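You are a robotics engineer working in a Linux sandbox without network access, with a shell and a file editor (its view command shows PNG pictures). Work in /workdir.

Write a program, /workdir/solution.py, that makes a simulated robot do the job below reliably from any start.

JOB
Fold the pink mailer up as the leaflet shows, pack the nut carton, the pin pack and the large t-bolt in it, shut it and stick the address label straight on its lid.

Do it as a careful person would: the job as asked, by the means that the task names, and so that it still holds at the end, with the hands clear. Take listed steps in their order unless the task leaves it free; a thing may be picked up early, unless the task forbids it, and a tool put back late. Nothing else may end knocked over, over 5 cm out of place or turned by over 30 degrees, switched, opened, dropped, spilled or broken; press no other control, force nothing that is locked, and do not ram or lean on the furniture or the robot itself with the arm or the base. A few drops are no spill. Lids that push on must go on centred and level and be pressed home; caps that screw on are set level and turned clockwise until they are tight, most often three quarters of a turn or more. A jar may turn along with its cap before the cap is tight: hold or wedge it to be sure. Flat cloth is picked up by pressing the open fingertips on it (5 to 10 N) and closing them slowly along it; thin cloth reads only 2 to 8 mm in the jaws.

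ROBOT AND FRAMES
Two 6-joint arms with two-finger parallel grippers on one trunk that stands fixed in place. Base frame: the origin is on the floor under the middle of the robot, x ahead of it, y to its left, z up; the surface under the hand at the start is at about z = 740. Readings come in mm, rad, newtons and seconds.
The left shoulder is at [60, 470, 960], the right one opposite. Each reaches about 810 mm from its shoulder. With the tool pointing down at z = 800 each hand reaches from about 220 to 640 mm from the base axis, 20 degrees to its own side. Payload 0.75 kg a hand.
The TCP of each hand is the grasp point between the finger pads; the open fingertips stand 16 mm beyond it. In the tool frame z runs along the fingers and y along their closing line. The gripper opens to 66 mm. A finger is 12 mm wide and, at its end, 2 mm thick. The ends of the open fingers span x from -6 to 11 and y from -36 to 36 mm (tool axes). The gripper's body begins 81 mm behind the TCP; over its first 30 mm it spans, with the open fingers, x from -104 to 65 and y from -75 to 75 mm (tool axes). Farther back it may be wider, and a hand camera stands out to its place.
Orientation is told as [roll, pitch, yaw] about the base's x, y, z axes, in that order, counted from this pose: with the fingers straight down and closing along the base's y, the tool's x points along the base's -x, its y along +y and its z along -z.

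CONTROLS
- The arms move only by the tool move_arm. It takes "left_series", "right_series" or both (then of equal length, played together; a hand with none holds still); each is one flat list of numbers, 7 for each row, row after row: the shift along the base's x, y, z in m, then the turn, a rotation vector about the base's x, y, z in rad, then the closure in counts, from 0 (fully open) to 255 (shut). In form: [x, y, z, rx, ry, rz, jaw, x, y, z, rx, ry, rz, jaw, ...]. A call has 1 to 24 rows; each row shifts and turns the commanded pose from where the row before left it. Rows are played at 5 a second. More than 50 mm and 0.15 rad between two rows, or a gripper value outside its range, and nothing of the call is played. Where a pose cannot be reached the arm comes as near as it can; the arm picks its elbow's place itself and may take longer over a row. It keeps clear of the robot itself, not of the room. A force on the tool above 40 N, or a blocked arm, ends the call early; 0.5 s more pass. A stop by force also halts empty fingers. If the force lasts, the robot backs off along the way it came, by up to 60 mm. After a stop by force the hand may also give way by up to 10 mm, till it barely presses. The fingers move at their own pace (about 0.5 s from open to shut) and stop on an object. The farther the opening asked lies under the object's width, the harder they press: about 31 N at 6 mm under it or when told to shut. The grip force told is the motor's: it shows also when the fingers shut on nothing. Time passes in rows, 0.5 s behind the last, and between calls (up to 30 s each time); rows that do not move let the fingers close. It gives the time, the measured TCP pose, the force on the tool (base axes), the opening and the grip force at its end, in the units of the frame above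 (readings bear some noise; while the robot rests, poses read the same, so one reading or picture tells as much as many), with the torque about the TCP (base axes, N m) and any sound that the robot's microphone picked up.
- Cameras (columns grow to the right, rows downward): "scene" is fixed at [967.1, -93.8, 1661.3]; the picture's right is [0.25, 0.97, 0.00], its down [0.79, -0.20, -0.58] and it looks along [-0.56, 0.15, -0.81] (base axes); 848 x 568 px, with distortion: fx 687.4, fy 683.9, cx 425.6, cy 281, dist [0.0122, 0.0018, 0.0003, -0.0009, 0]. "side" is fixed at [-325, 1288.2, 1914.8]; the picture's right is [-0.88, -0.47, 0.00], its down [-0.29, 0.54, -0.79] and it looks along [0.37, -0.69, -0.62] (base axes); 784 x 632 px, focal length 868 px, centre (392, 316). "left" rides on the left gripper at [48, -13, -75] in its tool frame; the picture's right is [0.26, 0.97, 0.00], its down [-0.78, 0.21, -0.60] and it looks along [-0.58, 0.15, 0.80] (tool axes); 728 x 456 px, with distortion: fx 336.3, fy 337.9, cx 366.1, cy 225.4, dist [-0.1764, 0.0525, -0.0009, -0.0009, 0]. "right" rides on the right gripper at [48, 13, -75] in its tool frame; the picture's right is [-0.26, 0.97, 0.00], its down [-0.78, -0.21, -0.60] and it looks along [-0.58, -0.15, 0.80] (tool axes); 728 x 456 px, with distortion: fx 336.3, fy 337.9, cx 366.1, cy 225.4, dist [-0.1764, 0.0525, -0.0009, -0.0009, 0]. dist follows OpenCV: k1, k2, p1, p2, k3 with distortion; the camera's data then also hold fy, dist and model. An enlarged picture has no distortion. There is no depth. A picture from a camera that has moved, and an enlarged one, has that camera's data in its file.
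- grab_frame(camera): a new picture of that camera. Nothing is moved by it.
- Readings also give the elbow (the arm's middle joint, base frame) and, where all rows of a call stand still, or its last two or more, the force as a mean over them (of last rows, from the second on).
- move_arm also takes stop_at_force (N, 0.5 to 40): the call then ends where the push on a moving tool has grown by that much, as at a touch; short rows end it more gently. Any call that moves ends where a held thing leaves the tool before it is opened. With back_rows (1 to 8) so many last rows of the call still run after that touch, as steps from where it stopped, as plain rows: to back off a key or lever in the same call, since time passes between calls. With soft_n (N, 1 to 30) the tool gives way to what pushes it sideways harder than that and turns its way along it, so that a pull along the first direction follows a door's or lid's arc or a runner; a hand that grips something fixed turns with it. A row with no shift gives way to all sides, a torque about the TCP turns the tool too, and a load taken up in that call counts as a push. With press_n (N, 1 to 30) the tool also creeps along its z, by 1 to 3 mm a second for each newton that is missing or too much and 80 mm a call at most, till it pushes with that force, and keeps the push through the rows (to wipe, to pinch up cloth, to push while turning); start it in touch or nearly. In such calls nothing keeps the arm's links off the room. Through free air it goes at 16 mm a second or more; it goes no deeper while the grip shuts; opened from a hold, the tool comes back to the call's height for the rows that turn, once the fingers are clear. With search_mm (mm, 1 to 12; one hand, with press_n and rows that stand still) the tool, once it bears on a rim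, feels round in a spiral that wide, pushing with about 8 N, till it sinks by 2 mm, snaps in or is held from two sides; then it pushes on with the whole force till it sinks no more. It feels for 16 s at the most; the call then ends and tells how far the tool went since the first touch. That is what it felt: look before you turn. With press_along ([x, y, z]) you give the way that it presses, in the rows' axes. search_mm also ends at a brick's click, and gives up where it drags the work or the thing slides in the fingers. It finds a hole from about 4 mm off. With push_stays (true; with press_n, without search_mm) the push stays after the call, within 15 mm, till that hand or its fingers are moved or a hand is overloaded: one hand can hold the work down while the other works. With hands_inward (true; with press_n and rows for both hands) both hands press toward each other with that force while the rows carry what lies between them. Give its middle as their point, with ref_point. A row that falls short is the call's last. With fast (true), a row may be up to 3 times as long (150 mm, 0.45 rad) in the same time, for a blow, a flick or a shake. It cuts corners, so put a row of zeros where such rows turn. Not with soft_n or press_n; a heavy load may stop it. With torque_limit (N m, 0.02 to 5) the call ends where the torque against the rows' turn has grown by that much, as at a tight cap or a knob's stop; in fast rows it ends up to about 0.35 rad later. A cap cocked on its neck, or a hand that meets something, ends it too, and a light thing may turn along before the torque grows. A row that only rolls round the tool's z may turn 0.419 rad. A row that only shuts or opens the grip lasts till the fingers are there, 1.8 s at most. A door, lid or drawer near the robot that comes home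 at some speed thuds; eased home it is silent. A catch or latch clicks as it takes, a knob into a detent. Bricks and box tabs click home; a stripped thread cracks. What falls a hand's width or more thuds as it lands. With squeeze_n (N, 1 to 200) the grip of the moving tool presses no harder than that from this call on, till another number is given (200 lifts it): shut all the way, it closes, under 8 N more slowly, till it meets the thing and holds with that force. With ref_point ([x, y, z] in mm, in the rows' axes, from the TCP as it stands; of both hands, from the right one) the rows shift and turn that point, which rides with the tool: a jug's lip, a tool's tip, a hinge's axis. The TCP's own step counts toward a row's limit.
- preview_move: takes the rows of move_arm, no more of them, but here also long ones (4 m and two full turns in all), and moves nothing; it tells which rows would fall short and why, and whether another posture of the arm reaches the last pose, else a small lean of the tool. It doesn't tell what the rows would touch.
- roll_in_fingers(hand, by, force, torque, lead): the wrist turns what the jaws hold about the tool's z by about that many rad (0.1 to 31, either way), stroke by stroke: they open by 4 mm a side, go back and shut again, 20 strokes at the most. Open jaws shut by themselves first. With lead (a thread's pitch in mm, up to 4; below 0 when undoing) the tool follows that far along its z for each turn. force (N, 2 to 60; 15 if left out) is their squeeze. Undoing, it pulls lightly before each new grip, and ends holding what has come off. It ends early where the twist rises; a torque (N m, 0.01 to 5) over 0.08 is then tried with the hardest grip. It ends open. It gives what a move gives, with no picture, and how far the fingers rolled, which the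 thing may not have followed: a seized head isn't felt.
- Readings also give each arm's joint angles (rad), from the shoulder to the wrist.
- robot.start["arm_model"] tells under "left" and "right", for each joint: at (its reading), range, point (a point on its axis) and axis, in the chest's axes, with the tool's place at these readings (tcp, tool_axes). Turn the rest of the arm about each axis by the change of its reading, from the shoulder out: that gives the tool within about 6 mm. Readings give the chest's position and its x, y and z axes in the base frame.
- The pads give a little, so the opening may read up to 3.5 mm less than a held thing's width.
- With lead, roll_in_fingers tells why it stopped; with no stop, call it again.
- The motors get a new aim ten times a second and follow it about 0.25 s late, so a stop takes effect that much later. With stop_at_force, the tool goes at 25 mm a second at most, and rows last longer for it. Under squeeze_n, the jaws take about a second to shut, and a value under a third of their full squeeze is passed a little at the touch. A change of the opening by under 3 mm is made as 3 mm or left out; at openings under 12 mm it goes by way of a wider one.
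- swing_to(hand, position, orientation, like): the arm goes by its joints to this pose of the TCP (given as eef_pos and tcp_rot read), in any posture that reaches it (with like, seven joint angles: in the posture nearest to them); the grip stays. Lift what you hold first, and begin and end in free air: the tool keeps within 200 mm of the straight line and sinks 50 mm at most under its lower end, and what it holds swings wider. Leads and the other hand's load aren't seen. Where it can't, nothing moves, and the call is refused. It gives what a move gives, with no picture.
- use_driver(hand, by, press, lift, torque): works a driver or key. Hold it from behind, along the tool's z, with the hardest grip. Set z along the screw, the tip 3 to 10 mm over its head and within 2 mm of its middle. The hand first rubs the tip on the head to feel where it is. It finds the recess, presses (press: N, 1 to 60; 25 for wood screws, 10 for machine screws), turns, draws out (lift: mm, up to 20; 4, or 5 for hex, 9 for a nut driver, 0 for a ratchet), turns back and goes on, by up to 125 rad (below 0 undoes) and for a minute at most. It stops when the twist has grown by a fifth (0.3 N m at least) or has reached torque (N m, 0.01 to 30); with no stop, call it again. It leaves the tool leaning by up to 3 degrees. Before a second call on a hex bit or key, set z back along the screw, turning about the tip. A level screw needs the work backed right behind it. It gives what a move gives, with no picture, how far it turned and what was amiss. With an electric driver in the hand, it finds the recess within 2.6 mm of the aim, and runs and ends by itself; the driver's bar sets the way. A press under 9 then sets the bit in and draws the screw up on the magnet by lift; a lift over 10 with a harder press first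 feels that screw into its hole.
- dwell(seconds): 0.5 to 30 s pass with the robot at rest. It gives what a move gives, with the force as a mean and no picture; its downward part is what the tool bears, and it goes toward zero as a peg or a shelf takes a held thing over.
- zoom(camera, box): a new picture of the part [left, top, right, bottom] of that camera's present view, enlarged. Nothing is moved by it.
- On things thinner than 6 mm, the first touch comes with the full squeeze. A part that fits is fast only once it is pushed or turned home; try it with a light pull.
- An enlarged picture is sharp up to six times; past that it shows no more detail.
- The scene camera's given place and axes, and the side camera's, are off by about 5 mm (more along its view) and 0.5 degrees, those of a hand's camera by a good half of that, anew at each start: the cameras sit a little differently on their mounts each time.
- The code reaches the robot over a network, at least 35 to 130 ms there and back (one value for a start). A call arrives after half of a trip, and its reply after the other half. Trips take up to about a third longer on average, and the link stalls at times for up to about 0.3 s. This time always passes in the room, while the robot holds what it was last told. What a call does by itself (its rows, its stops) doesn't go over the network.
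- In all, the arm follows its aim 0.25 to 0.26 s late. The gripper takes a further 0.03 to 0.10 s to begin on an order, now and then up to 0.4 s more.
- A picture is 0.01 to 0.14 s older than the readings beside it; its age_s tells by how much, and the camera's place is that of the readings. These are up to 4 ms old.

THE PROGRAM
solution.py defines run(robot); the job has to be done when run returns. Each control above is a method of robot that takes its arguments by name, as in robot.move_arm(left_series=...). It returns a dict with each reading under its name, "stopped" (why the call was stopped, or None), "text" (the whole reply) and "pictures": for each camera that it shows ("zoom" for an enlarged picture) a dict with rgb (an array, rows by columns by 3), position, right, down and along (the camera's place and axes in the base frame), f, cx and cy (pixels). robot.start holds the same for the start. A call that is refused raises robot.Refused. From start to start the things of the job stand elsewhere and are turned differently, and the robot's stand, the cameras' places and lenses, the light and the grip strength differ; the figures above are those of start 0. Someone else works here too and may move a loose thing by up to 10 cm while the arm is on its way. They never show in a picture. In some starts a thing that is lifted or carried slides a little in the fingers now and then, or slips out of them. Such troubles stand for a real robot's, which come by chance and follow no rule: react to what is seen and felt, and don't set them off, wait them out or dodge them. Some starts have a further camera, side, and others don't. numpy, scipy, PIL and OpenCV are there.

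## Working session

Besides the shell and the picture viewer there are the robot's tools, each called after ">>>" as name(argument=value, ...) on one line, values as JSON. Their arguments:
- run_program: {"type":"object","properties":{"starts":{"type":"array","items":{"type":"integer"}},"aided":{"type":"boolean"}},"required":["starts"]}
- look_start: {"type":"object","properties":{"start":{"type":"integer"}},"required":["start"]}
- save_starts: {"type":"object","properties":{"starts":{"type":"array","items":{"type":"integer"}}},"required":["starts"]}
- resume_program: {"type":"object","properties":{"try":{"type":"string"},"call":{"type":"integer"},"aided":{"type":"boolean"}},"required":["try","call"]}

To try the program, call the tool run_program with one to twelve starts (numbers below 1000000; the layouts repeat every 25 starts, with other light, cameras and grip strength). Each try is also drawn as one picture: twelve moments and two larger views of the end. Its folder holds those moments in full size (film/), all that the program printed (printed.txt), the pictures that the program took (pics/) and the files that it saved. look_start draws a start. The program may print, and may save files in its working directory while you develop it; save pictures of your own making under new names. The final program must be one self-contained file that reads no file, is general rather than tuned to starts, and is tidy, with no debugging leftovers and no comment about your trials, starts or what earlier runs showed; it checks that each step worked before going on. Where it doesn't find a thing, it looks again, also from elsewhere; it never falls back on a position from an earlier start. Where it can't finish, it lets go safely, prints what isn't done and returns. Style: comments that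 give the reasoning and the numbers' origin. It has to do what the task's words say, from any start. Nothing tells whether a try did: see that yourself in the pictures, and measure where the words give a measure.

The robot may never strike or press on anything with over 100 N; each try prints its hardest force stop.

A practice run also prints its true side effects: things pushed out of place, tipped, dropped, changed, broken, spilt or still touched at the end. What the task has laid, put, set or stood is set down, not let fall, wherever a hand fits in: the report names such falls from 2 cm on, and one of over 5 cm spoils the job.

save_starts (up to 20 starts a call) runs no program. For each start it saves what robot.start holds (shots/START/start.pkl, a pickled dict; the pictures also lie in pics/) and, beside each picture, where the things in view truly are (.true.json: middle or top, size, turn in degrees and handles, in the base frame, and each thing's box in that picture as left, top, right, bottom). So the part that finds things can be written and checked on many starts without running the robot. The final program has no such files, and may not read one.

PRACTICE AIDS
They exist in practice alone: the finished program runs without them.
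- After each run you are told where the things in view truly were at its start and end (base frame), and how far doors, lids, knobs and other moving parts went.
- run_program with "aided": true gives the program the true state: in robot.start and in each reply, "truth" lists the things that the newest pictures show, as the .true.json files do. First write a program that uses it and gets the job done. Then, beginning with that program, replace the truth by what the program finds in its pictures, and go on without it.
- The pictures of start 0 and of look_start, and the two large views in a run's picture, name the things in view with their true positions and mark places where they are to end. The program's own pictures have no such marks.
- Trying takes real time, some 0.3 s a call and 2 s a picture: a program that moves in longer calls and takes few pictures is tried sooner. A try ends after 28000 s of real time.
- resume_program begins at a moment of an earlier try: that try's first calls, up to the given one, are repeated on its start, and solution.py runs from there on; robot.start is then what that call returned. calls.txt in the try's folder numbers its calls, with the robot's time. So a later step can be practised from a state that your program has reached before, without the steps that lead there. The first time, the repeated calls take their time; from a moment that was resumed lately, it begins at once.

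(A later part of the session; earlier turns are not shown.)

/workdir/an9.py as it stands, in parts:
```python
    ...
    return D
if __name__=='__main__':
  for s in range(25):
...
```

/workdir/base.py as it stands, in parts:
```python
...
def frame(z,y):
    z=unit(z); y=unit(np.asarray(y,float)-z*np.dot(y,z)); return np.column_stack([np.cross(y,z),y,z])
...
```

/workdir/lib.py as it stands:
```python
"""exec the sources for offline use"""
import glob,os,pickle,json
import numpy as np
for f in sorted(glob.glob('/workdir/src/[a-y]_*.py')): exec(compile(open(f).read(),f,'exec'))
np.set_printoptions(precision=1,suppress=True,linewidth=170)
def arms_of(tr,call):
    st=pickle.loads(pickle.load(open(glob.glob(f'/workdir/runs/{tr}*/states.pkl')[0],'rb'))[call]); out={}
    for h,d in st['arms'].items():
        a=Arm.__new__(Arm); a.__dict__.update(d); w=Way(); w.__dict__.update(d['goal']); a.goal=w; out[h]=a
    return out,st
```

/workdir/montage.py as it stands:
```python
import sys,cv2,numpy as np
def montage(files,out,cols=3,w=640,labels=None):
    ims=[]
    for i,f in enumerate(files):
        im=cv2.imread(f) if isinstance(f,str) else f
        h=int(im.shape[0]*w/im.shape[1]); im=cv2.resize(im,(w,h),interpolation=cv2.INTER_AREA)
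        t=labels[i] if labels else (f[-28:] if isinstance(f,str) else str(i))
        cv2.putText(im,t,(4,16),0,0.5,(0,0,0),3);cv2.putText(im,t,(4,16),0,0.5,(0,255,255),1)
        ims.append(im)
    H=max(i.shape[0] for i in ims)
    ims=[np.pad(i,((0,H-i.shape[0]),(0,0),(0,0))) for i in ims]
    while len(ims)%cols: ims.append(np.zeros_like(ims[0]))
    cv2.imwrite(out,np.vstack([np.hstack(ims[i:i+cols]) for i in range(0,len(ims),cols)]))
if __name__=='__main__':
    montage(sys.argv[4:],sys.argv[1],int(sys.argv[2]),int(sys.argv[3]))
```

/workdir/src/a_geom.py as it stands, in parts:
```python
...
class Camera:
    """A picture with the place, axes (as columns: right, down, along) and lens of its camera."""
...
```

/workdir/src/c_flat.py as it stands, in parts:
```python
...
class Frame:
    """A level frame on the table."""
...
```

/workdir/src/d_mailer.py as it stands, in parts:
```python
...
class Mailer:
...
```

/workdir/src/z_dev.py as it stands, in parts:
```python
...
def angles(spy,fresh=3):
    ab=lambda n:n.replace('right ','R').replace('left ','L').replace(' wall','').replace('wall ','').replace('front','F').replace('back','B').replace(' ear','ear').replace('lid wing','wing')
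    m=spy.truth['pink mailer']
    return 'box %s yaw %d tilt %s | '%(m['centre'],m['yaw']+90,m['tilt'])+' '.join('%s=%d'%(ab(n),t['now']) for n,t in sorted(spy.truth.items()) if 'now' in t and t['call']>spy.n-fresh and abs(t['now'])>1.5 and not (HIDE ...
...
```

```bash
cd /workdir; cat src/z_dev.py; for f in e5.py e19.py e20.py e24.py e26.py e30.py e31.py e32.py e33.py mock.py; do echo "### $f"; cat $f; done
```

```text
import pickle, time, copy
np.set_printoptions(precision=1, suppress=True, linewidth=170)
class Spy:
    """dev wrapper: counts calls, keeps pictures, prints events"""
    def __init__(s, robot):
        s._r=robot; s.start=robot.start; s.Refused=robot.Refused; s.n=0; s.log=[]; s.truth={}; s.t=0; s.tag=''; s.quiet=False
        s._truth(robot.start)
    def _truth(s,r):
        for t in r.get('truth') or []: s.truth[t['name'].replace('pink mailer ','')]=dict(t,call=s.n)
    def __getattr__(s,name):
        f=getattr(s._r,name)
        def g(**k):
            r=f(**k); s.n+=1; s._truth(r); s.t=r.get('time_s',s.t); s.last=r
            for l in r['text'].split('\n'):
                if any(x in l for x in('short','stopped','sound','hear','click','thud','slip','left the')) and name!='preview_move' and not s.start.get('mock'): print('   ! call',s.n,l[:150])
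            return r
        return g
def dev_state(rig,**more):
    return dict(arms={h:{k:(dict(v.__dict__) if isinstance(v,Way) else v) for k,v in a.__dict__.items() if k!='eye'} for h,a in rig.arms.items()},**more)
def checkpoint(rig,name,**more):
    spy=rig.robot; print('== checkpoint',name,'call',spy.n,'t',spy.t)
    pickle.dump(dev_state(rig,n=spy.n,v=1,**more),open('cp_%s.pkl'%name,'wb'))
def restore(rig,st):
    for h,d in st['arms'].items():
        for k,v in d.items():
            if k=='goal': w=Way(); w.__dict__.update(v); v=w
            if k!='lookout': setattr(rig[h],k,v)
    rig.robot.n=st['n']
    for a in rig.arms.values(): a.goal.tip=a.pose(a.aim-a.drag*a.play)[0] if st.get('v',0)==0 else a.goal.tip
def true_frame(spy):
    m=spy.truth['pink mailer']; return Frame(*m['centre'][:2],rad(m['yaw']+90))
def err(rig,h):
    a=rig[h]; p,R=a.pose(); return '%s dP %s dR %.1f F %s op %.1f'%(h[0],p-a.goal.tip,np.degrees(np.linalg.norm(turn_of(R@a.goal.axes.T))),a.force,a.opening)
def snap(rig,name,point,mm=130,cams=('scene',)):
    if rig.robot.start.get('mock'): return
    spy=rig.robot
    for cam in cams:
        if cam in SIDE: rgb=spy.grab_frame(camera=cam)['pictures'][cam]['rgb']
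        else:
            c=Camera(CAMS[cam]); u=c.project(point); h=mm*c.focal[0]/((point-c.place)@c.axes[:,2]); H,W=c.rgb.shape[:2]; w=h*W/H
            l=np.clip(u[0]-w,0,W-2*w);t=np.clip(u[1]-h,0,H-2*h)
            rgb=spy.zoom(camera=cam,box=[int(x) for x in(l,t,l+2*w,t+2*h)])['pictures']['zoom']['rgb']
        cv2.imwrite('s_%03d_%s_%s.jpg'%(spy.n,name,cam),rgb[...,::-1])
CAMS={}
def angles(spy,fresh=3):
    ab=lambda n:n.replace('right ','R').replace('left ','L').replace(' wall','').replace('wall ','').replace('front','F').replace('back','B').replace(' ear','ear').replace('lid wing','wing')
    m=spy.truth['pink mailer']
    return 'box %s yaw %d tilt %s | '%(m['centre'],m['yaw']+90,m['tilt'])+' '.join('%s=%d'%(ab(n),t['now']) for n,t in sorted(spy.truth.items()) if 'now' in t and t['call']>spy.n-fresh and abs(t['now'])>1.5 and not (HIDE[0] and abs(t['now']-90)<2.6 and not any(x in n for x in('lid','flap'))))
def leaning(hand,tip,lean,swing=0.,roll=0.):
    d=tip-shoulder(hand)
    return about_z(np.arctan2(d[1],d[0]))@about_x(swing)@about_y(-lean)@DOWN_TOOL@about_z(roll)
def begin(robot):
    robot=Spy(robot); rig=Rig(robot); restore(rig,STATE); CAMS.update(STATE['cams'])
    return robot,rig,Frame(*STATE['B'])

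STATES={}; EXTRA={}
_move=Rig.move
def _logged(rig,*a,**k):
    STATES[rig.robot.n]=pickle.dumps(dev_state(rig,n=rig.robot.n,v=1,**{**{k:v for k,v in (STATE or {}).items() if k in('B','cams')},**EXTRA})); STATES['rig']=rig
    return _move(rig,*a,**k)
Rig.move=_logged
def dev(f):
    def run(robot):
        try: f(robot)
        finally:
            rig=STATES.pop('rig',None)
            if rig:
                STATES[rig.robot.n]=pickle.dumps(dev_state(rig,n=rig.robot.n,v=1,**{**{k:v for k,v in (STATE or {}).items() if k in('B','cams')},**EXTRA}))
                pickle.dump(STATES,open('states.pkl','wb')); print('last call',rig.robot.n)
    return run

TN={'front':'front wall','back':'back wall','lid':'lid','flap':'tuck flap'}
for _s in SIDE: TN.update({_s+' front ear':_s+' front ear',_s+' back ear':_s+' back ear',_s+' outer':_s+' outer wall',_s+' top':_s+' wall top',_s+' inner':_s+' inner wall',_s+' wing':_s+' lid wing'})
def true_mailer(spy,old=None):
    A=dict(old.angles) if old else dict.fromkeys(PANELS,0.)
    for k,n in TN.items():
        if n in spy.truth: A[k]=spy.truth[n]['now']
    m=spy.truth['pink mailer']; return Mailer(Frame(*m['centre'][:2],rad(m['yaw']+90)),A)
def DBG(rig,name,mm=150,cams=('scene',),at=(0,0,30)):
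    spy=rig.robot; snap(rig,name.replace(' ','-'),true_frame(spy)(*at),mm,cams); print('  ',spy.n,name,angles(spy,len(cams)),'|',*[err(rig,h) for h in SIDE if rig[h].goal.tip[2]<TABLE+170 and VERB[0]])
def dev_room(rig):
    T=rig.robot.truth; pts=[PLATE]
    if 'address label' in T:
        t=T['address label']; F=Frame(*t['centre'][:2],rad(t['yaw'])); pts.append(F(block_rims((-60,-12,0),(60,102,62),15)))
    rig.room=np.vstack(pts)

def calib_scene(rig,B):
    if rig.robot.start.get('mock'): return
    c=rig.look('scene'); f=camera_from_blank(c,B)[0]; EXTRA['scene']=(f.place-c.place,f.axes@c.axes.T)
def scene_cam(rig,point=None,mm=260):
    spy=rig.robot; d,R=EXTRA.get('scene') or STATE['scene']; EXTRA['scene']=(d,R)
    if point is None: c=rig.look('scene')
    else:
        c=Camera(CAMS['scene']); u=c.project(point); h=mm*c.focal[0]/((point-c.place)@c.axes[:,2]); H,W=c.rgb.shape[:2]; w=h*W/H
        l=np.clip(u[0]-w,0,W-2*w);t=np.clip(u[1]-h,0,H-2*h)
        c=Camera(spy.zoom(camera='scene',box=[int(x) for x in(l,t,l+2*w,t+2*h)])['pictures']['zoom'])
    return c.at(c.place+d,R@c.axes)
def survey_flat(rig,B,name='sv'):
    if rig.robot.start.get('mock'): return B
    cam=scene_cam(rig,B(50,0,0),200); pink,light=pinkness(cam.rgb); x=vec(*B.origin[:2],B.yaw)
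    cv2.imwrite('s_%03d_%s.jpg'%(rig.robot.n,name),cam.rgb[...,::-1])
    for reach in(24,12,6,3):
        F=Frame(*x); P=F(OUTLINE+CARD*UP); ok=cam.shows(P); p,px,n=find_edges(cam,pink,light,P[ok],F.way(OUTWARD)[ok],reach); L=F.local(p)
        f=least_squares(lambda x:((cam.project(Frame(*x)(L))-px)*n).sum(1),x,loss='cauchy',f_scale=max(reach/6,.5),x_scale=[1,1,.01]); x=f.x
    print('   survey',x[:2],'%.2f'%np.degrees(x[2]),'hits',(abs(f.fun)<1).sum(),'|',angles(rig.robot,1)); EXTRA['B']=tuple(x); return Frame(*x)

NSTEP=[2]
def STEP(rig,hand,ways,name,n=None,**k):
    """dev: play the ways in parts, with a picture and the true angles after each"""
    for part in np.array_split(np.arange(len(ways)),n or NSTEP[0]):
        rig.move({hand:[ways[i] for i in part]},**k); DBG(rig,name)
def refresh(rig,M,name='sv',home=True):
    if home:
        for h in SIDE: go_home(rig,h,M.cloud())
    B=survey_flat(rig,M.frame,name)
    if rig.robot.start.get('mock'): return M
    all_truth(rig)
    M=Mailer(B,true_mailer(rig.robot,M).angles); EXTRA['angles']=M.angles
    if home and KEEP[0]:
        pts=np.vstack([M.cloud(),M.point('base',RIMS['base'])]); cams=[rig.look_at(h,pts) for h in SIDE]
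        for h,c in zip(SIDE,cams): cv2.imwrite('h_%03d_%s.jpg'%(rig.robot.n,h),c.rgb[...,::-1])
        pickle.dump(dict(cams=[(c.picture,c.place,c.axes) for c in cams],B=(*B.origin[:2],B.yaw),angles=M.angles),open('view_%03d.pkl'%rig.robot.n,'wb'))
    return M
KEEP=[1]
def resume(robot):
    robot,rig,B=begin(robot); robot.grab_frame(camera='scene'); dev_room(rig)
    if 'scene' not in STATE: calib_scene(rig,B)
    else: EXTRA['scene']=STATE['scene']
    M=Mailer(B,STATE.get('angles')); EXTRA['angles']=M.angles
    return robot,rig,M
VERB=[1]
def all_truth(rig):
    """dev: zoom on parts so that the truth lists every panel"""
    spy=rig.robot; B=true_frame(spy)
    for p in((-60,0,30),(150,0,30)):
        c=Camera(CAMS['scene']); u=c.project(B(*p)); H,W=c.rgb.shape[:2]
        spy.zoom(camera='scene',box=[int(x) for x in np.clip((u[0]-75,u[1]-50,u[0]+75,u[1]+50),0,(W,H,W,H))])
_choices=choices
def choices(rig,hand,options,stroke,card=(),others=(),count=1,limit=6.0):
    r=_choices(rig,hand,options,stroke,card,others,count,limit)
    if (not r and len(options)<40 and WHY[0]) or WHY[0]>1:
        for c,o in options[:40]:
            W=stroke(o); f=follow(rig[hand],W)
            if f is None: print('  why',hand,np.round(np.hstack(o),2).tolist(),'no reach',[(lambda q:None if q is None else int(np.argmax((q<JOINT_MIN+.08)|(q>JOINT_MAX-.08))) if ((q<JOINT_MIN+.08)|(q>JOINT_MAX-.08)).any() else '.')(rig[hand].joints_for(w.tip,w.axes)) for w in W]); continue
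            P=f[0]; I=lambda x:np.array(x).astype(int)
            print('  why',hand,np.round(np.hstack(o),2).tolist(),'post %.1f'%f[1],'table',int(min(p.points[36:,2].min() for p in P)-TABLE),'room',I([p.gap_to(rig.room) for p in P]).min(),'card',I([p.gap_to(card) for p in P]),'arm',I([min([p.gap_to_arm(x) for x in others] or [50]) for p in P]))
    return r
WHY=[1]
def survey(rig,M,hands=SIDE):
    for h in hands: go_home(rig,h,M.cloud())
    if rig.robot.start.get('mock'): return M
    rig.robot.grab_frame(camera='scene'); all_truth(rig); T=true_mailer(rig.robot,M); B=T.frame; B=Frame(B.origin[0]-2,B.origin[1],B.yaw)
    if np.linalg.norm(B.origin-M.frame.origin)<1.6 and abs(B.yaw-M.frame.yaw)<.013: B=M.frame
    M=Mailer(B,T.angles); EXTRA['angles']=M.angles; EXTRA['B']=(*B.origin[:2],B.yaw); print('   seen',rig.robot.n,angles(rig.robot,3))
    if hands and KEEP[0]:
        pts=np.vstack([M.cloud(),M.point('base',RIMS['base'])]); cams=[rig.look_at(h,pts) for h in hands]
        for h,c in zip(hands,cams): cv2.imwrite('h_%03d_%s.jpg'%(rig.robot.n,h),c.rgb[...,::-1])
        pickle.dump(dict(cams=[(c.picture,c.place,c.axes) for c in cams],B=(*B.origin[:2],B.yaw),angles=M.angles),open('view_%03d.pkl'%rig.robot.n,'wb'))
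    return M
def true_item(rig,item):
    t=rig.robot.truth[item.name]; yaw=rad(t['yaw']-90)
    return Frame(t['centre'][0]-1,t['centre'][1],yaw,t['foot_top_z'][0])
HIDE=[0]
def LDBG(rig,name,mm=60,cams=('side','scene')):
    spy=rig.robot; tip=rig['right'].pose()[0]; snap(rig,name,tip+(12,0,-12),mm,[c for c in cams if c in CAMS or c in SIDE]); t=spy.truth.get('address label')
    print('  ',spy.n,name,t and (t['call']>spy.n-len(cams),t['centre'],t['size'],t['yaw']+90,t['tilt'],t['foot_top_z']),'tip',tip,err(rig,'right'))
def LSTEP(rig,hand,ways,name,**k):
    rig.move({hand:ways},**k); LDBG(rig,name)
def true_label(rig):
    t=rig.robot.truth['address label']; F=Frame(*t['centre'][:2],rad(t['yaw']+90),LABEL_LEVEL); return Frame(*F(-42.6,.6,0)[:2],F.yaw,LABEL_LEVEL)
### e5.py
def leaning(hand,tip,lean,swing=0.,roll=0.):
    d=tip-shoulder(hand)
    return about_z(np.arctan2(d[1],d[0]))@about_x(swing)@about_y(-lean)@DOWN_TOOL@about_z(roll)
def calibrate(rig,blank):
    views=[]
    for hand,s in SIDE.items():
        for (u,v,z),lean,swing,roll in[((-40,130,230),.1,0,-.6),((-60,110,150),.45,.3,-.9),((-40,40,140),.35,-.3,0.),((60,100,130),.1,.25,.7),((20,190,130),.55,-.1,.2),((-30,120,210),-.1,-.2,-.3)]:
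            tip=blank(u,v*s,z); R=leaning(hand,tip,lean,swing*s,roll*s)
            while True:
                q=rig[hand].joints_for(tip,R)
                if q is not None and q[2]>.55: break
                tip=tip+10*unit(shoulder(hand)-tip)
            rig.move({hand:Way(tip,R,OPEN)},step=35,rest=1)
            arm=rig[hand]; print(err(rig,hand),q)
            told=Camera(rig.robot.grab_frame(camera=hand)['pictures'][hand])
            o=camera_from_blank(told,blank)
            if o: views.append((hand,(arm.q,arm.tcp,arm.tcp_axes),told,*o))
        tip=vec(300,330*s,950); rig.move({hand:Way(tip,leaning(hand,tip,0.),OPEN)},step=35)
    blank,mis=fit_arms(rig,views,blank)
    print(mis,blank.origin,np.degrees(blank.yaw))
    for a in rig.arms.values():
        a.goal=Way(*a.pose(),a.goal.jaw); print(np.degrees(a.offsets),a.shift,a.mount[:3],np.degrees(a.mount[3:]))
    return blank
def run(robot):
    robot=Spy(robot); rig=Rig(robot); CAMS.update(robot.start['pictures'])
    B=calibrate(rig,true_frame(robot))
    checkpoint(rig,'cal',B=(*B.origin[:2],B.yaw),cams={k:dict(v,rgb=np.zeros(v['rgb'].shape[:2]+(0,),'u1')) for k,v in CAMS.items()})
    data=[]
    for h,s in SIDE.items():
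        a=rig[h]; tip=B(0,20*s,0); R=leaning(h,tip,.4)
        rig.move({h:Way(tip+30*UP,R,SHUT)}); print(err(rig,h)); rig.settle([h]); print(err(rig,h))
        for z in(10,5,3,1.6):
            rig.move({h:Way(tip+z*UP)},step=5,rest=1,free=z>4); print(z,err(rig,h))
        ra=unit((tip-shoulder(h))*[1,1,0]); la=np.cross(UP,ra)
        for F in([0,0,-3],[0,0,-6],[0,0,-10],[0,0,-15],[0,0,-20],[0,0,-15],[0,0,-10]):
            rig.move({h:Way(push=F)},rest=2,free=False); print(F,err(rig,h),((a.aim-a.q)*1e3).round(0))
            data.append((h,a.q,a.aim.copy(),a.force,robot.last[h+'_torque']))
        for d in(ra,la):
          for f in(1,2,0,-1,-2,0):
            rig.move({h:Way(push=d*f-15*UP)},rest=2,free=False); print(d*f,err(rig,h),((a.aim-a.q)*1e3).round(0))
            data.append((h,a.q,a.aim.copy(),a.force,robot.last[h+'_torque']))
        rig.move({h:Way(tip+60*UP)});print(err(rig,h))
        tip=vec(300,330*s,950); rig.move({h:Way(tip,leaning(h,tip,0.),OPEN)},step=35)
    pickle.dump(data,open('data.pkl','wb'))
### e19.py
NSTEP[0]=1
def run(robot):
    robot,rig,M=resume(robot); mock=robot.start.get('mock')
    def after(guess):
        nonlocal M
        M=refresh(rig,M.bent(guess)); print('== call',robot.n,'t',robot.t,guess)
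    after({})
    for h,s in SIDE.items():
        n=h+' inner'
        pinch_lift(rig,M,n,56.8,(0,),5.5,45,10);after({n:20})
    for i in range(3):
        if M.angles['front']<5:
            pinch_lift(rig,M,'front',58.3,(-40,40),3.5,30,12);after({'front':10})
    fold_over(rig,'left',M,'front',58.3,(-35,-55),[(22,-20),(22,-50)],143,8);after({'front':85})
    for h,s in SIDE.items():
        fold_front_ear(rig,h,M);after({h+' front ear':92})
    for h,s in SIDE.items():
        n=h+' back ear'
        pinch_lift(rig,M,n,49,(0,),12,35,9);after({n:15})
        fold_over(rig,h,M,n,49,(0,),[(80,-20*s),(30,-20*s),(30,-50*s)],178,0.5,inset=10);after({n:92})
### e20.py
NSTEP[0]=2
def run(robot):
    robot,rig,M=resume(robot); mock=robot.start.get('mock')
    M=raise_back(rig,'right',M); M=survey(rig,M,['left']); DBG(rig,'held'); print('== call',robot.n)
    roll_side(rig,'left',M)
### e24.py
NSTEP[0]=2
def run(robot):
    robot,rig,M=resume(robot); mock=robot.start.get('mock')
    M=Mailer(Frame(361,6,rad(-10)),M.angles).bent({'left outer':90,'left top':88,'left inner':92,'back':88}); B=M.frame; h='left'
    rig.move({h:Way(B(-18,83,90),jaw=jaw_for(22))}); rig.move({h:Way(B(-18,83,16))},step=12,squeeze_n=30); rig.settle([h])
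    rig.move({h:[Way(jaw=SHUT)]*6+[Way(push=-10*UP)]},free=False)
    bear(rig,h,B(-10,55,0),10); let_go(rig,'right'); M=survey(rig,M,['right']); print('== call',robot.n)
    roll_side(rig,'right',M); print('== call',robot.n)
    let_go(rig,'right'); let_go(rig,'left'); M=survey(rig,M); DBG(rig,'box')
### e26.py
NSTEP[0]=3
def run(robot):
    robot,rig,M=resume(robot); mock=robot.start.get('mock')
    M=M.bent({'back':89.5,'front':89,'right inner':91,'right top':89,'right outer':89.6})
    def after(guess,hands=SIDE):
        nonlocal M
        M=survey(rig,M.bent(guess),hands); print('== call',robot.n,'t',robot.t,guess)
    for item in ITEMS: pack(rig,M,item,true_item(rig,item))
    after({})
    fold_on_lid(rig,'left',M,'flap',[(215.5,v) for v in(30,45)],40,LidPinch(M,'right'),145,3); after({'flap':80})
    for h,s in SIDE.items():
        fold_on_lid(rig,h,M,h+' wing',[(u,77.5*s) for u in(150,158)],36,wall_pinch(M,other_hand(h)),175,0); after({h+' wing':92})
    shut_lid(rig,M); after({'lid':90,'flap':90}); DBG(rig,'shut')
### e30.py
HIDE[0]=1; NSTEP[0]=1; VERB[0]=1
def run(robot):
    robot,rig,M=resume(robot); mock=robot.start.get('mock')
    def after(guess,hands=SIDE):
        nonlocal M
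        M=survey(rig,M.bent(guess),hands); print('== call',robot.n,'t',robot.t,guess)
    fold_on_lid(rig,'left',M,'flap',[(215.5,v) for v in(30,45)],40,LidPinch(M,'right'),118,2); after({'flap':64})
    for h,s in SIDE.items():
        fold_on_lid(rig,h,M,h+' wing',[(u,77.5*s) for u in(150,158)],36,wall_pinch(M,other_hand(h)),175,0); after({h+' wing':88})
    shut_lid(rig,M); after({'lid':90,'flap':90}); robot.dwell(seconds=30); DBG(rig,'shut')
### e31.py
HIDE[0]=1; NSTEP[0]=1; VERB[0]=1; WHY[0]=0
def run(robot):
    robot,rig,M=resume(robot); mock=robot.start.get('mock')
    def after(guess,hands=SIDE):
        nonlocal M
        M=survey(rig,M.bent(guess),hands); print('== call',robot.n,'t',robot.t,guess,{k:M.angles[k] for k in('back','lid','flap')})
    print({k:M.angles[k] for k in('back','lid','flap')}); M=M.bent({'lid':42})
    shut_lid(rig,'right',M); after({'lid':90,'flap':90}); robot.dwell(seconds=30); DBG(rig,'shut',90,at=(-30,0,60))
### e32.py
HIDE[0]=1; NSTEP[0]=1; VERB[0]=1; WHY[0]=0
def run(robot):
    robot,rig,M=resume(robot); mock=robot.start.get('mock')
    o=take_label(rig,true_label(rig)); EXTRA['lab']=o; robot.dwell(seconds=3); LDBG(rig,'held',70,('side','scene','left','right'))
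### e33.py
HIDE[0]=1; NSTEP[0]=1; VERB[0]=1; WHY[0]=0
def run(robot):
    robot,rig,M=resume(robot); mock=robot.start.get('mock')
    lay_label(rig,M,STATE['lab']); DBG(rig,'end')
### mock.py
"""kinematic dry run of solution.py: python3 mock.py [start]"""
import sys,pickle,runpy,json,glob,os,time,numpy as np
s=int(sys.argv[1]) if len(sys.argv)>1 else 0
os.makedirs('/tmp/mock',exist_ok=True);os.chdir('/tmp/mock')
G=runpy.run_path('/workdir/solution.py');globals().update({k:G[k] for k in('forward','inverse','turn','Rotation','DOWN_TOOL','SIDE')})
class Robot:
    Refused=RuntimeError
    def __init__(r):
        r.start=pickle.load(open(f'/workdir/shots/{s}/start.pkl','rb'));r.start['mock']=True
        r.start['truth']=[t for f in glob.glob(f'/workdir/shots/{s}/pics/*.true.json') for t in json.load(open(f))['things']]
        r.q={h:np.delete(r.start[h+'_joint angles'],2) for h in SIDE};r.op={h:66 for h in SIDE};r.t=0
        if G['STATE']: r.q={h:G['STATE']['arms'][h]['aim'] for h in SIDE}
    def reply(r,**k):
        d=dict(text='heard: click, click',stopped=None,time_s=r.t,pictures={},**{})
        for h in SIDE:
            p,R=forward(h,r.q[h]);d.update({h+'_eef_pos':p,h+'_tcp_rot':Rotation.from_matrix(R@DOWN_TOOL).as_euler('xyz'),h+'_joint angles':np.insert(r.q[h],2,0),h+'_opening':r.op[h],h+'_contact_force':np.zeros(3),h+'_torque':np.zeros(3),h+'_gripper_force':0})
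        d.update(k);return d
    def move_arm(r,**k):
        for h in SIDE:
            if h+'_series' in k:
                rows=np.reshape(k[h+'_series'],(-1,7));assert len(rows)<=24
                for w in rows:
                    assert np.linalg.norm(w[:3])<=.05 and np.linalg.norm(w[3:6])<=.15 and 0<=w[6]<=255,w
                    p,R=forward(h,r.q[h]);r.q[h]=inverse(h,p+w[:3]*1e3,turn(w[3:6])@R,r.q[h]);r.op[h]=66*(1-w[6]/255)
        r.t+=.2*len(rows)+.7;return r.reply()
    def grab_frame(r,camera): return r.reply(pictures={camera:r.start['pictures'][camera]})
    def zoom(r,camera,box): return r.reply(pictures={'zoom':r.start['pictures'][camera]})
    def dwell(r,seconds): return r.reply()
t=time.time();G['run'](Robot());print('cpu',round(time.time()-t,1))
```

```bash
cd /workdir; ls shots/3 shots/3/pics; python3 montage.py v/a.png 4 480 $(for s in 0 1 2 3 4 5 6 7 8 9 10 11; do echo shots/$s/pics/*scene.png; done); python3 montage.py v/b.png 4 480 $(for s in 12 13 14 15 16 17 18 19 20 21 22 23 24; do echo shots/$s/pics/*scene.png; done)
```

```text
shots/3:
pics
start.pkl

shots/3/pics:
000_left.json
000_left.png
000_left.true.json
000_right.json
000_right.png
000_right.true.json
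000_scene.json
000_scene.png
000_scene.true.json
000_side.json
000_side.png
000_side.true.json
```

View /workdir/v/a.png

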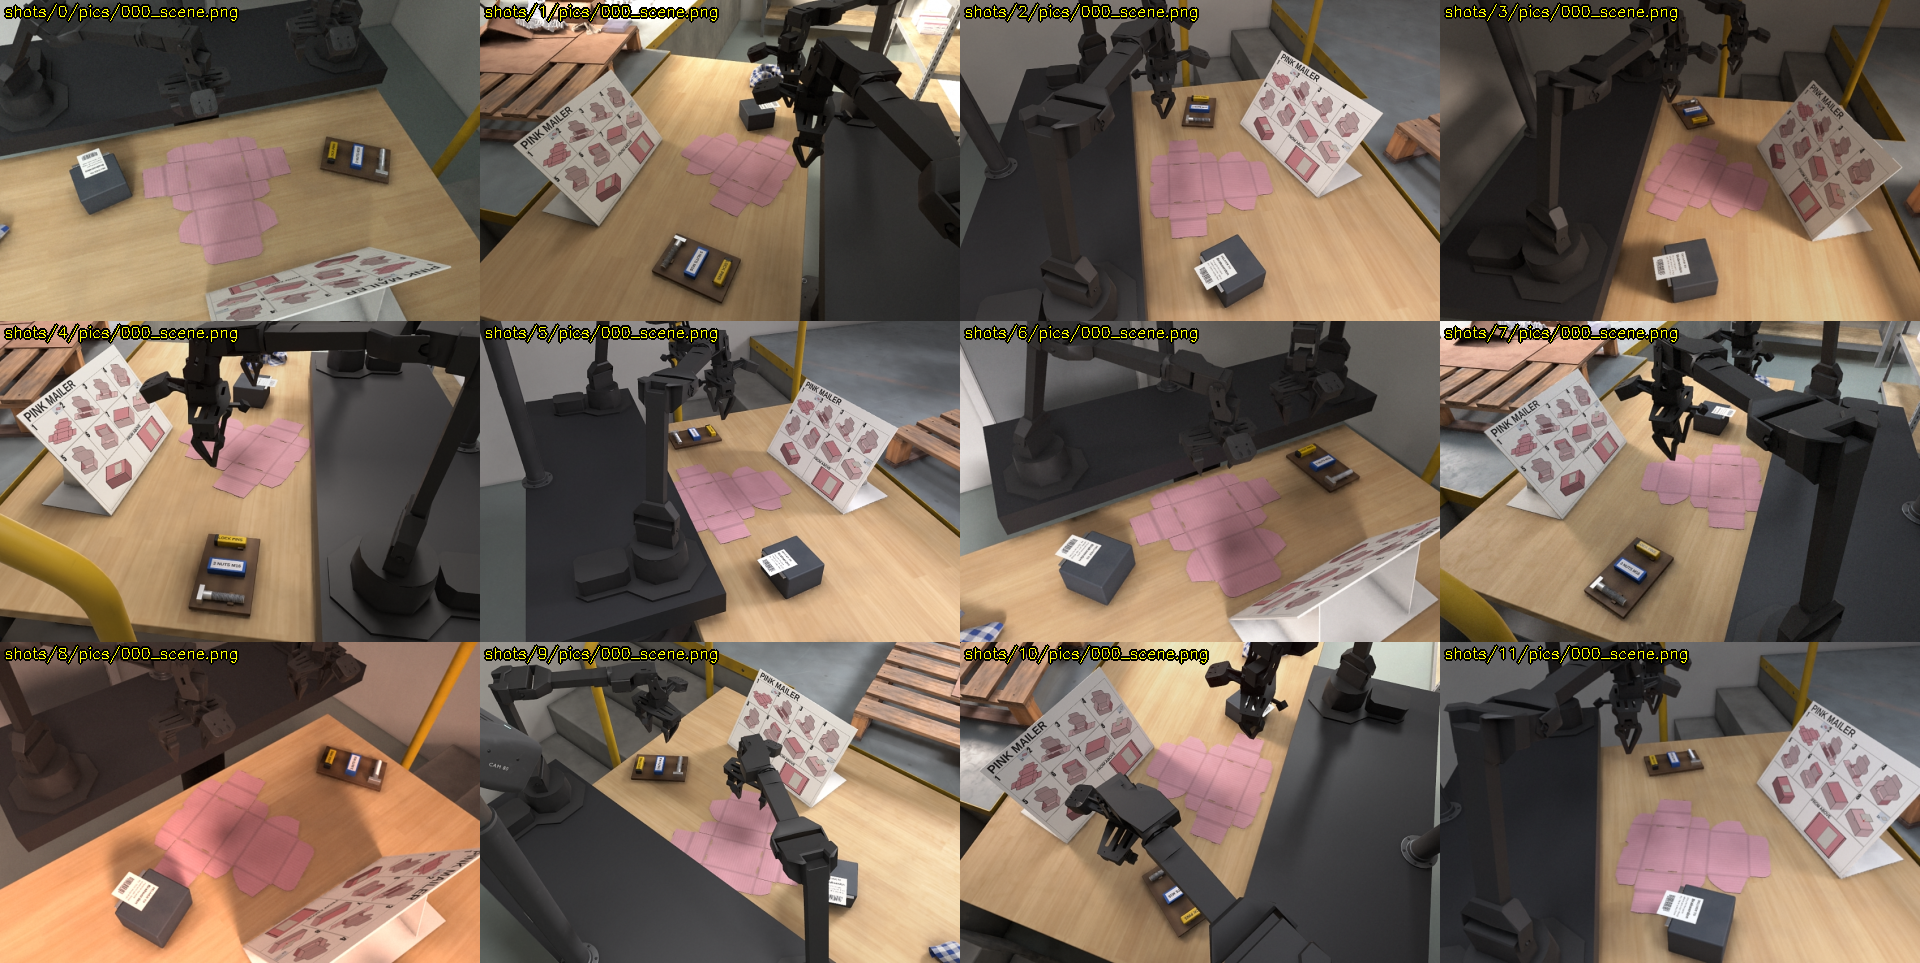

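View /workdir/v/b.png

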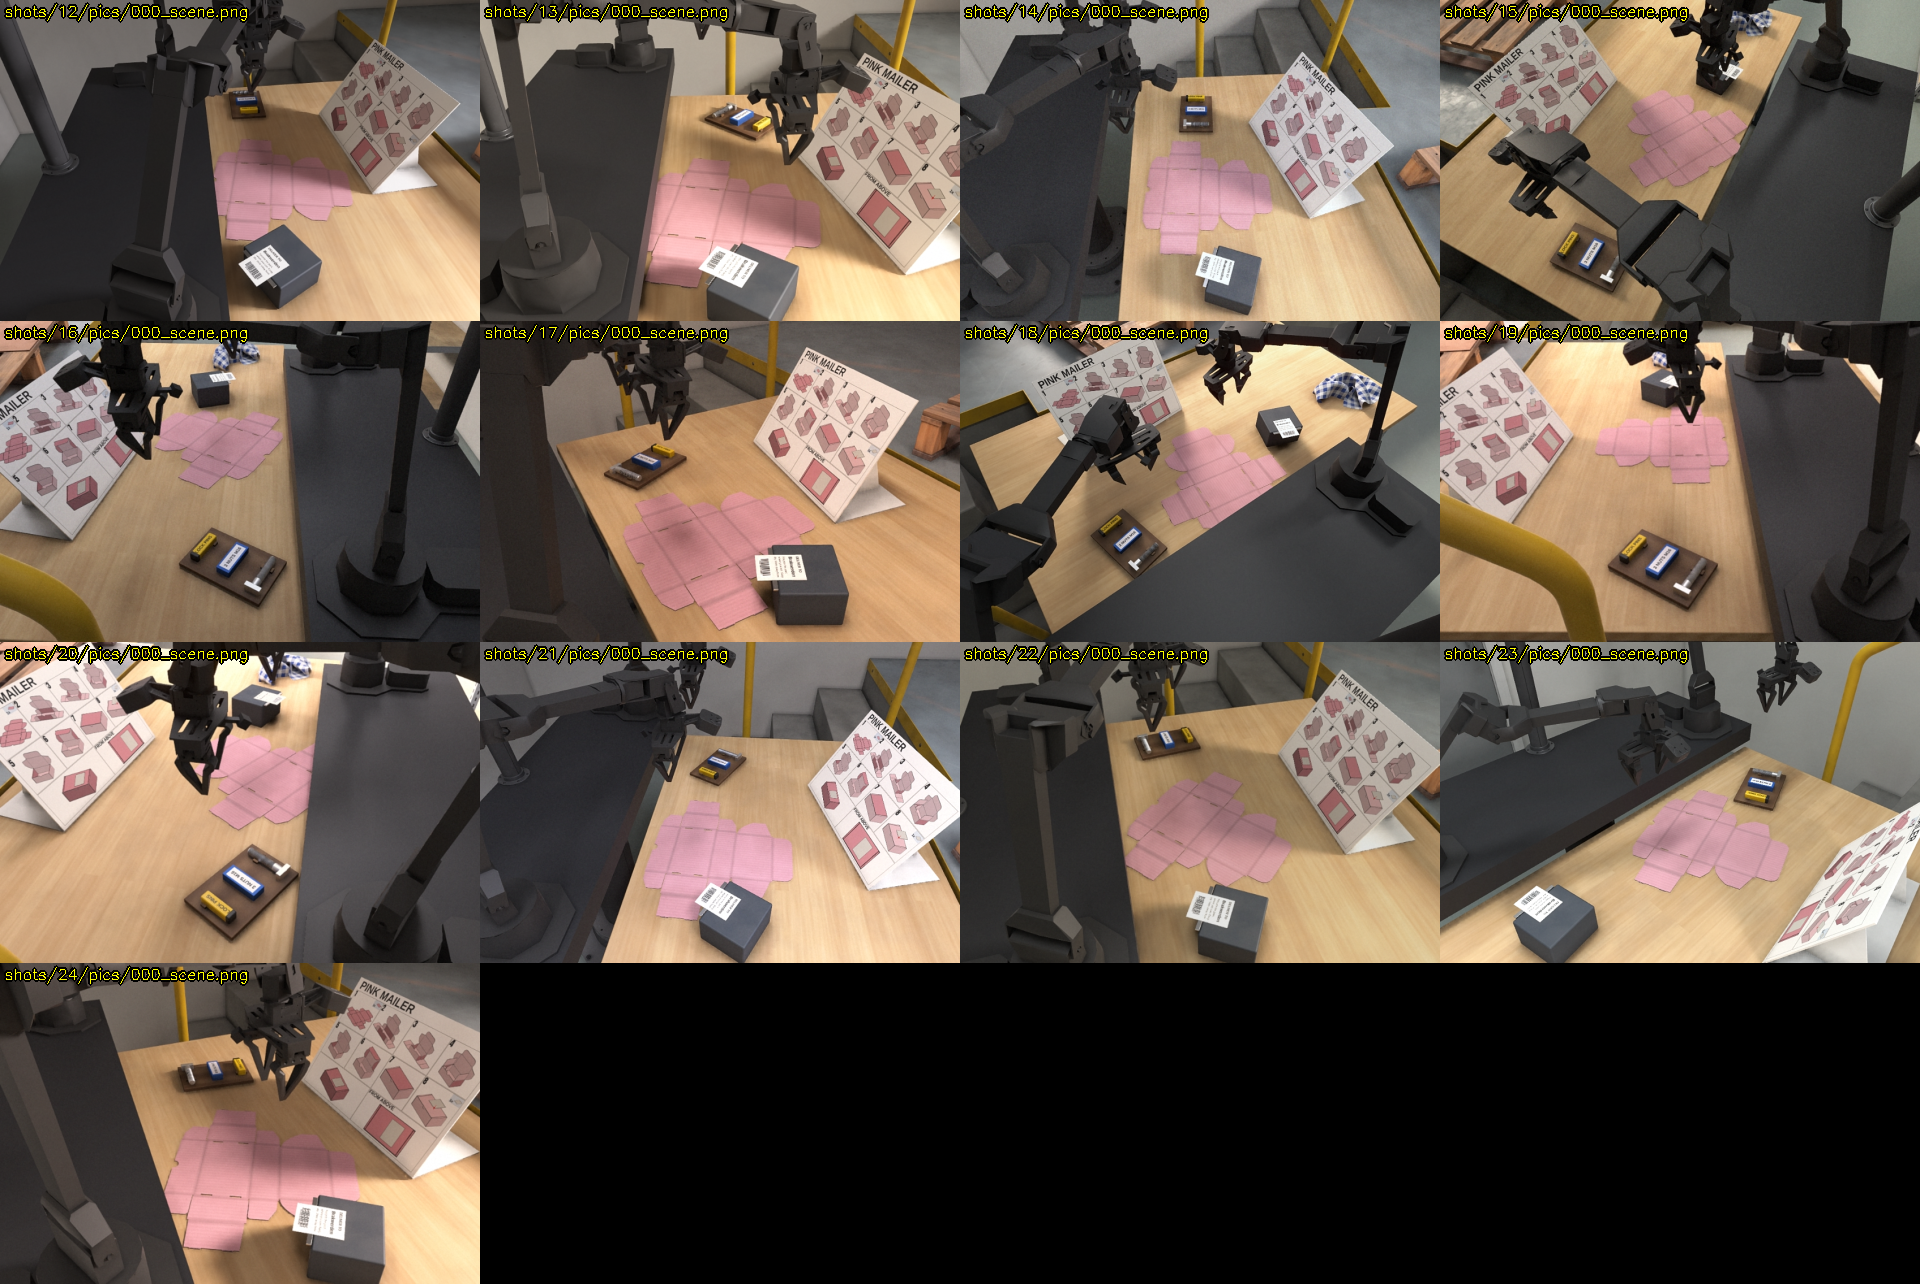

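```bash
cd /workdir; ls runs/0{30,32,37,39,40,42,44,45,47}*/view_*.pkl; cat > vv.py <<'E'
from lib import *
import sys
V={}
for f in sorted(glob.glob('runs/0*/view_*.pkl')):
    if int(f[5:8])<30: continue
    d=pickle.load(open(f,'rb')); V[f[5:8]+'_'+f[-7:-4]]=([Camera(*c) for c in d['cams']],Mailer(Frame(*d['B']),d['angles']))
if __name__=='__main__':
    for k,(c,M) in V.items(): print(k,len(c),c[0].rgb.shape,c[0].focal,M.frame.origin[:2],'%.1f'%np.degrees(M.frame.yaw),{n.replace('left ','L').replace('right ','R'):round(a) for n,a in M.angles.items() if abs(a)>1})
E
python3 vv.py
```

```text
runs/030_start0/view_260.pkl
runs/032_start0/view_312.pkl
runs/037_start0/view_455.pkl
runs/037_start0/view_505.pkl
runs/039_start0/view_573.pkl
runs/040_start0/view_574.pkl
runs/040_start0/view_603.pkl
runs/040_start0/view_632.pkl
runs/040_start0/view_658.pkl
runs/040_start0/view_683.pkl
runs/042_start0/view_603.pkl
runs/042_start0/view_628.pkl
runs/042_start0/view_650.pkl
runs/042_start0/view_693.pkl
runs/044_start0/view_600.pkl
runs/044_start0/view_623.pkl
runs/044_start0/view_646.pkl
runs/045_start0/view_662.pkl
runs/045_start0/view_695.pkl
runs/047_start0/view_704.pkl
030_260 2 (453, 728, 3) [543.9 543.9] [362.1   7.7] -7.6 {'front': 83, 'Lfront ear': 95, 'Lback ear': 94, 'Linner': 18, 'Rfront ear': 94, 'Rback ear': 95, 'Rinner': 18}
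032_312 1 (453, 728, 3) [362.7 362.7] [360.   7.] -9.0 {'front': 83, 'back': 90, 'Lfront ear': 95, 'Lback ear': 94, 'Linner': 18, 'Rfront ear': 94, 'Rback ear': 89, 'Rinner': 18}
037_455 1 (453, 728, 3) [357.9 357.9] [362.   6.] -9.0 {'front': 87, 'back': 90, 'lid': -2, 'Lfront ear': 90, 'Lback ear': 90, 'Louter': 90, 'Ltop': 89, 'Linner': 92, 'Lwing': -2, 'Rfront ear': 94, 'Rback ear': 89, 'Rinner': 18}
037_505 2 (453, 728, 3) [478.2 478.2] [362.   6.] -9.0 {'front': 89, 'back': 90, 'lid': -1, 'Lfront ear': 90, 'Lback ear': 90, 'Louter': 90, 'Ltop': 92, 'Linner': 88, 'Lwing': -1, 'Rfront ear': 90, 'Rback ear': 90, 'Router': 90, 'Rtop': 89, 'Rinner': 91}
039_573 2 (453, 728, 3) [484.1 484.1] [369.   6.] -11.0 {'front': 89, 'back': 90, 'lid': -1, 'Lfront ear': 90, 'Lback ear': 90, 'Louter': 90, 'Ltop': 91, 'Linner': 88, 'Lwing': -1, 'Rfront ear': 90, 'Rback ear': 90, 'Router': 90, 'Rtop': 89, 'Rinner': 91}
040_574 2 (453, 728, 3) [479.8 479.8] [362.   6.] -9.0 {'front': 89, 'back': 90, 'lid': -1, 'Lfront ear': 90, 'Lback ear': 90, 'Louter': 90, 'Ltop': 92, 'Linner': 88, 'Lwing': -1, 'Rfront ear': 90, 'Rback ear': 90, 'Router': 90, 'Rtop': 89, 'Rinner': 91}
040_603 2 (453, 728, 3) [583. 583.] [362.   6.] -9.0 {'front': 89, 'back': 90, 'lid': -1, 'flap': 82, 'Lfront ear': 90, 'Lback ear': 90, 'Louter': 90, 'Ltop': 91, 'Linner': 88, 'Lwing': -1, 'Rfront ear': 90, 'Rback ear': 90, 'Router': 90, 'Rtop': 89, 'Rinner': 91}
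040_632 2 (453, 728, 3) [579. 579.] [362.   3.] -9.0 {'front': 89, 'back': 90, 'lid': -1, 'flap': 82, 'Lfront ear': 90, 'Lback ear': 90, 'Louter': 90, 'Ltop': 91, 'Linner': 88, 'Lwing': 89, 'Rfront ear': 90, 'Rback ear': 90, 'Router': 90, 'Rtop': 89, 'Rinner': 91}
040_658 2 (453, 728, 3) [574.3 574.3] [364.   7.] -8.0 {'front': 90, 'back': 90, 'lid': -1, 'flap': 82, 'Lfront ear': 90, 'Lback ear': 90, 'Louter': 90, 'Ltop': 91, 'Linner': 90, 'Lwing': 89, 'Rfront ear': 90, 'Rback ear': 90, 'Router': 90, 'Rtop': 89, 'Rinner': 91, 'Rwing': 90}
040_683 2 (453, 728, 3) [497.1 497.1] [282.  27.] -4.0 {'front': 90, 'back': 91, 'lid': 4, 'flap': 67, 'Lfront ear': 90, 'Lback ear': 90, 'Louter': 90, 'Ltop': 91, 'Linner': 90, 'Lwing': 89, 'Rfront ear': 90, 'Rback ear': 90, 'Router': 90, 'Rtop': 89, 'Rinner': 91, 'Rwing': 90}
042_603 2 (453, 728, 3) [582.3 582.3] [360.   5.] -9.0 {'front': 89, 'back': 90, 'lid': -1, 'flap': 86, 'Lfront ear': 90, 'Lback ear': 90, 'Louter': 90, 'Ltop': 91, 'Linner': 88, 'Lwing': -1, 'Rfront ear': 90, 'Rback ear': 90, 'Router': 90, 'Rtop': 89, 'Rinner': 91}
042_628 2 (453, 728, 3) [575.7 575.7] [359.   2.] -9.0 {'front': 90, 'back': 89, 'lid': -1, 'flap': 86, 'Lfront ear': 90, 'Lback ear': 90, 'Louter': 90, 'Ltop': 91, 'Linner': 88, 'Lwing': 88, 'Rfront ear': 90, 'Rback ear': 90, 'Router': 90, 'Rtop': 89, 'Rinner': 91}
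042_650 2 (453, 728, 3) [573.2 573.2] [362.   6.] -9.0 {'front': 90, 'back': 89, 'lid': -1, 'flap': 85, 'Lfront ear': 90, 'Lback ear': 90, 'Louter': 90, 'Ltop': 91, 'Linner': 89, 'Lwing': 88, 'Rfront ear': 90, 'Rback ear': 90, 'Router': 90, 'Rtop': 89, 'Rinner': 91, 'Rwing': 88}
042_693 2 (453, 728, 3) [665.5 665.5] [368. 111.] -25.0 {'front': 89, 'back': 91, 'lid': 79, 'flap': 98, 'Lfront ear': 90, 'Lback ear': 90, 'Louter': 90, 'Ltop': 82, 'Linner': 97, 'Lwing': 89, 'Rfront ear': 90, 'Rback ear': 90, 'Router': 90, 'Rtop': 89, 'Rinner': 91, 'Rwing': 88}
044_600 2 (453, 728, 3) [561.4 561.4] [363.   4.] -9.0 {'front': 89, 'back': 90, 'lid': -1, 'flap': 64, 'Lfront ear': 90, 'Lback ear': 90, 'Louter': 90, 'Ltop': 91, 'Linner': 88, 'Lwing': -1, 'Rfront ear': 90, 'Rback ear': 90, 'Router': 90, 'Rtop': 89, 'Rinner': 91}
044_623 2 (453, 728, 3) [560.2 560.2] [362.   0.] -9.0 {'front': 89, 'back': 89, 'lid': -1, 'flap': 64, 'Lfront ear': 90, 'Lback ear': 90, 'Louter': 90, 'Ltop': 91, 'Linner': 88, 'Lwing': 88, 'Rfront ear': 90, 'Rback ear': 90, 'Router': 90, 'Rtop': 89, 'Rinner': 91}
044_646 2 (453, 728, 3) [547. 547.] [357.   4.] -7.0 {'front': 89, 'back': 89, 'flap': 64, 'Lfront ear': 90, 'Lback ear': 90, 'Louter': 90, 'Ltop': 91, 'Linner': 89, 'Lwing': 88, 'Rfront ear': 90, 'Rback ear': 90, 'Router': 90, 'Rtop': 89, 'Rinner': 91, 'Rwing': 89}
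045_662 2 (453, 728, 3) [681.9 681.9] [357.   4.] -7.0 {'front': 89, 'back': 91, 'lid': 41, 'flap': 63, 'Lfront ear': 90, 'Lback ear': 90, 'Louter': 90, 'Ltop': 91, 'Linner': 89, 'Lwing': 88, 'Rfront ear': 90, 'Rback ear': 90, 'Router': 90, 'Rtop': 89, 'Rinner': 91, 'Rwing': 89}
045_695 2 (453, 728, 3) [784.6 784.6] [378.   4.] -6.0 {'front': 91, 'back': 90, 'lid': 58, 'flap': 63, 'Lfront ear': 90, 'Lback ear': 90, 'Louter': 90, 'Ltop': 91, 'Linner': 89, 'Lwing': 88, 'Rfront ear': 90, 'Rback ear': 90, 'Router': 90, 'Rtop': 89, 'Rinner': 91, 'Rwing': 89}
047_704 2 (453, 728, 3) [843.3 843.3] [359.   4.] -6.0 {'front': 89, 'back': 91, 'lid': 91, 'flap': 89, 'Lfront ear': 90, 'Lback ear': 90, 'Louter': 90, 'Ltop': 91, 'Linner': 89, 'Lwing': 88, 'Rfront ear': 90, 'Rback ear': 90, 'Router': 90, 'Rtop': 89, 'Rinner': 91, 'Rwing': 89}
```

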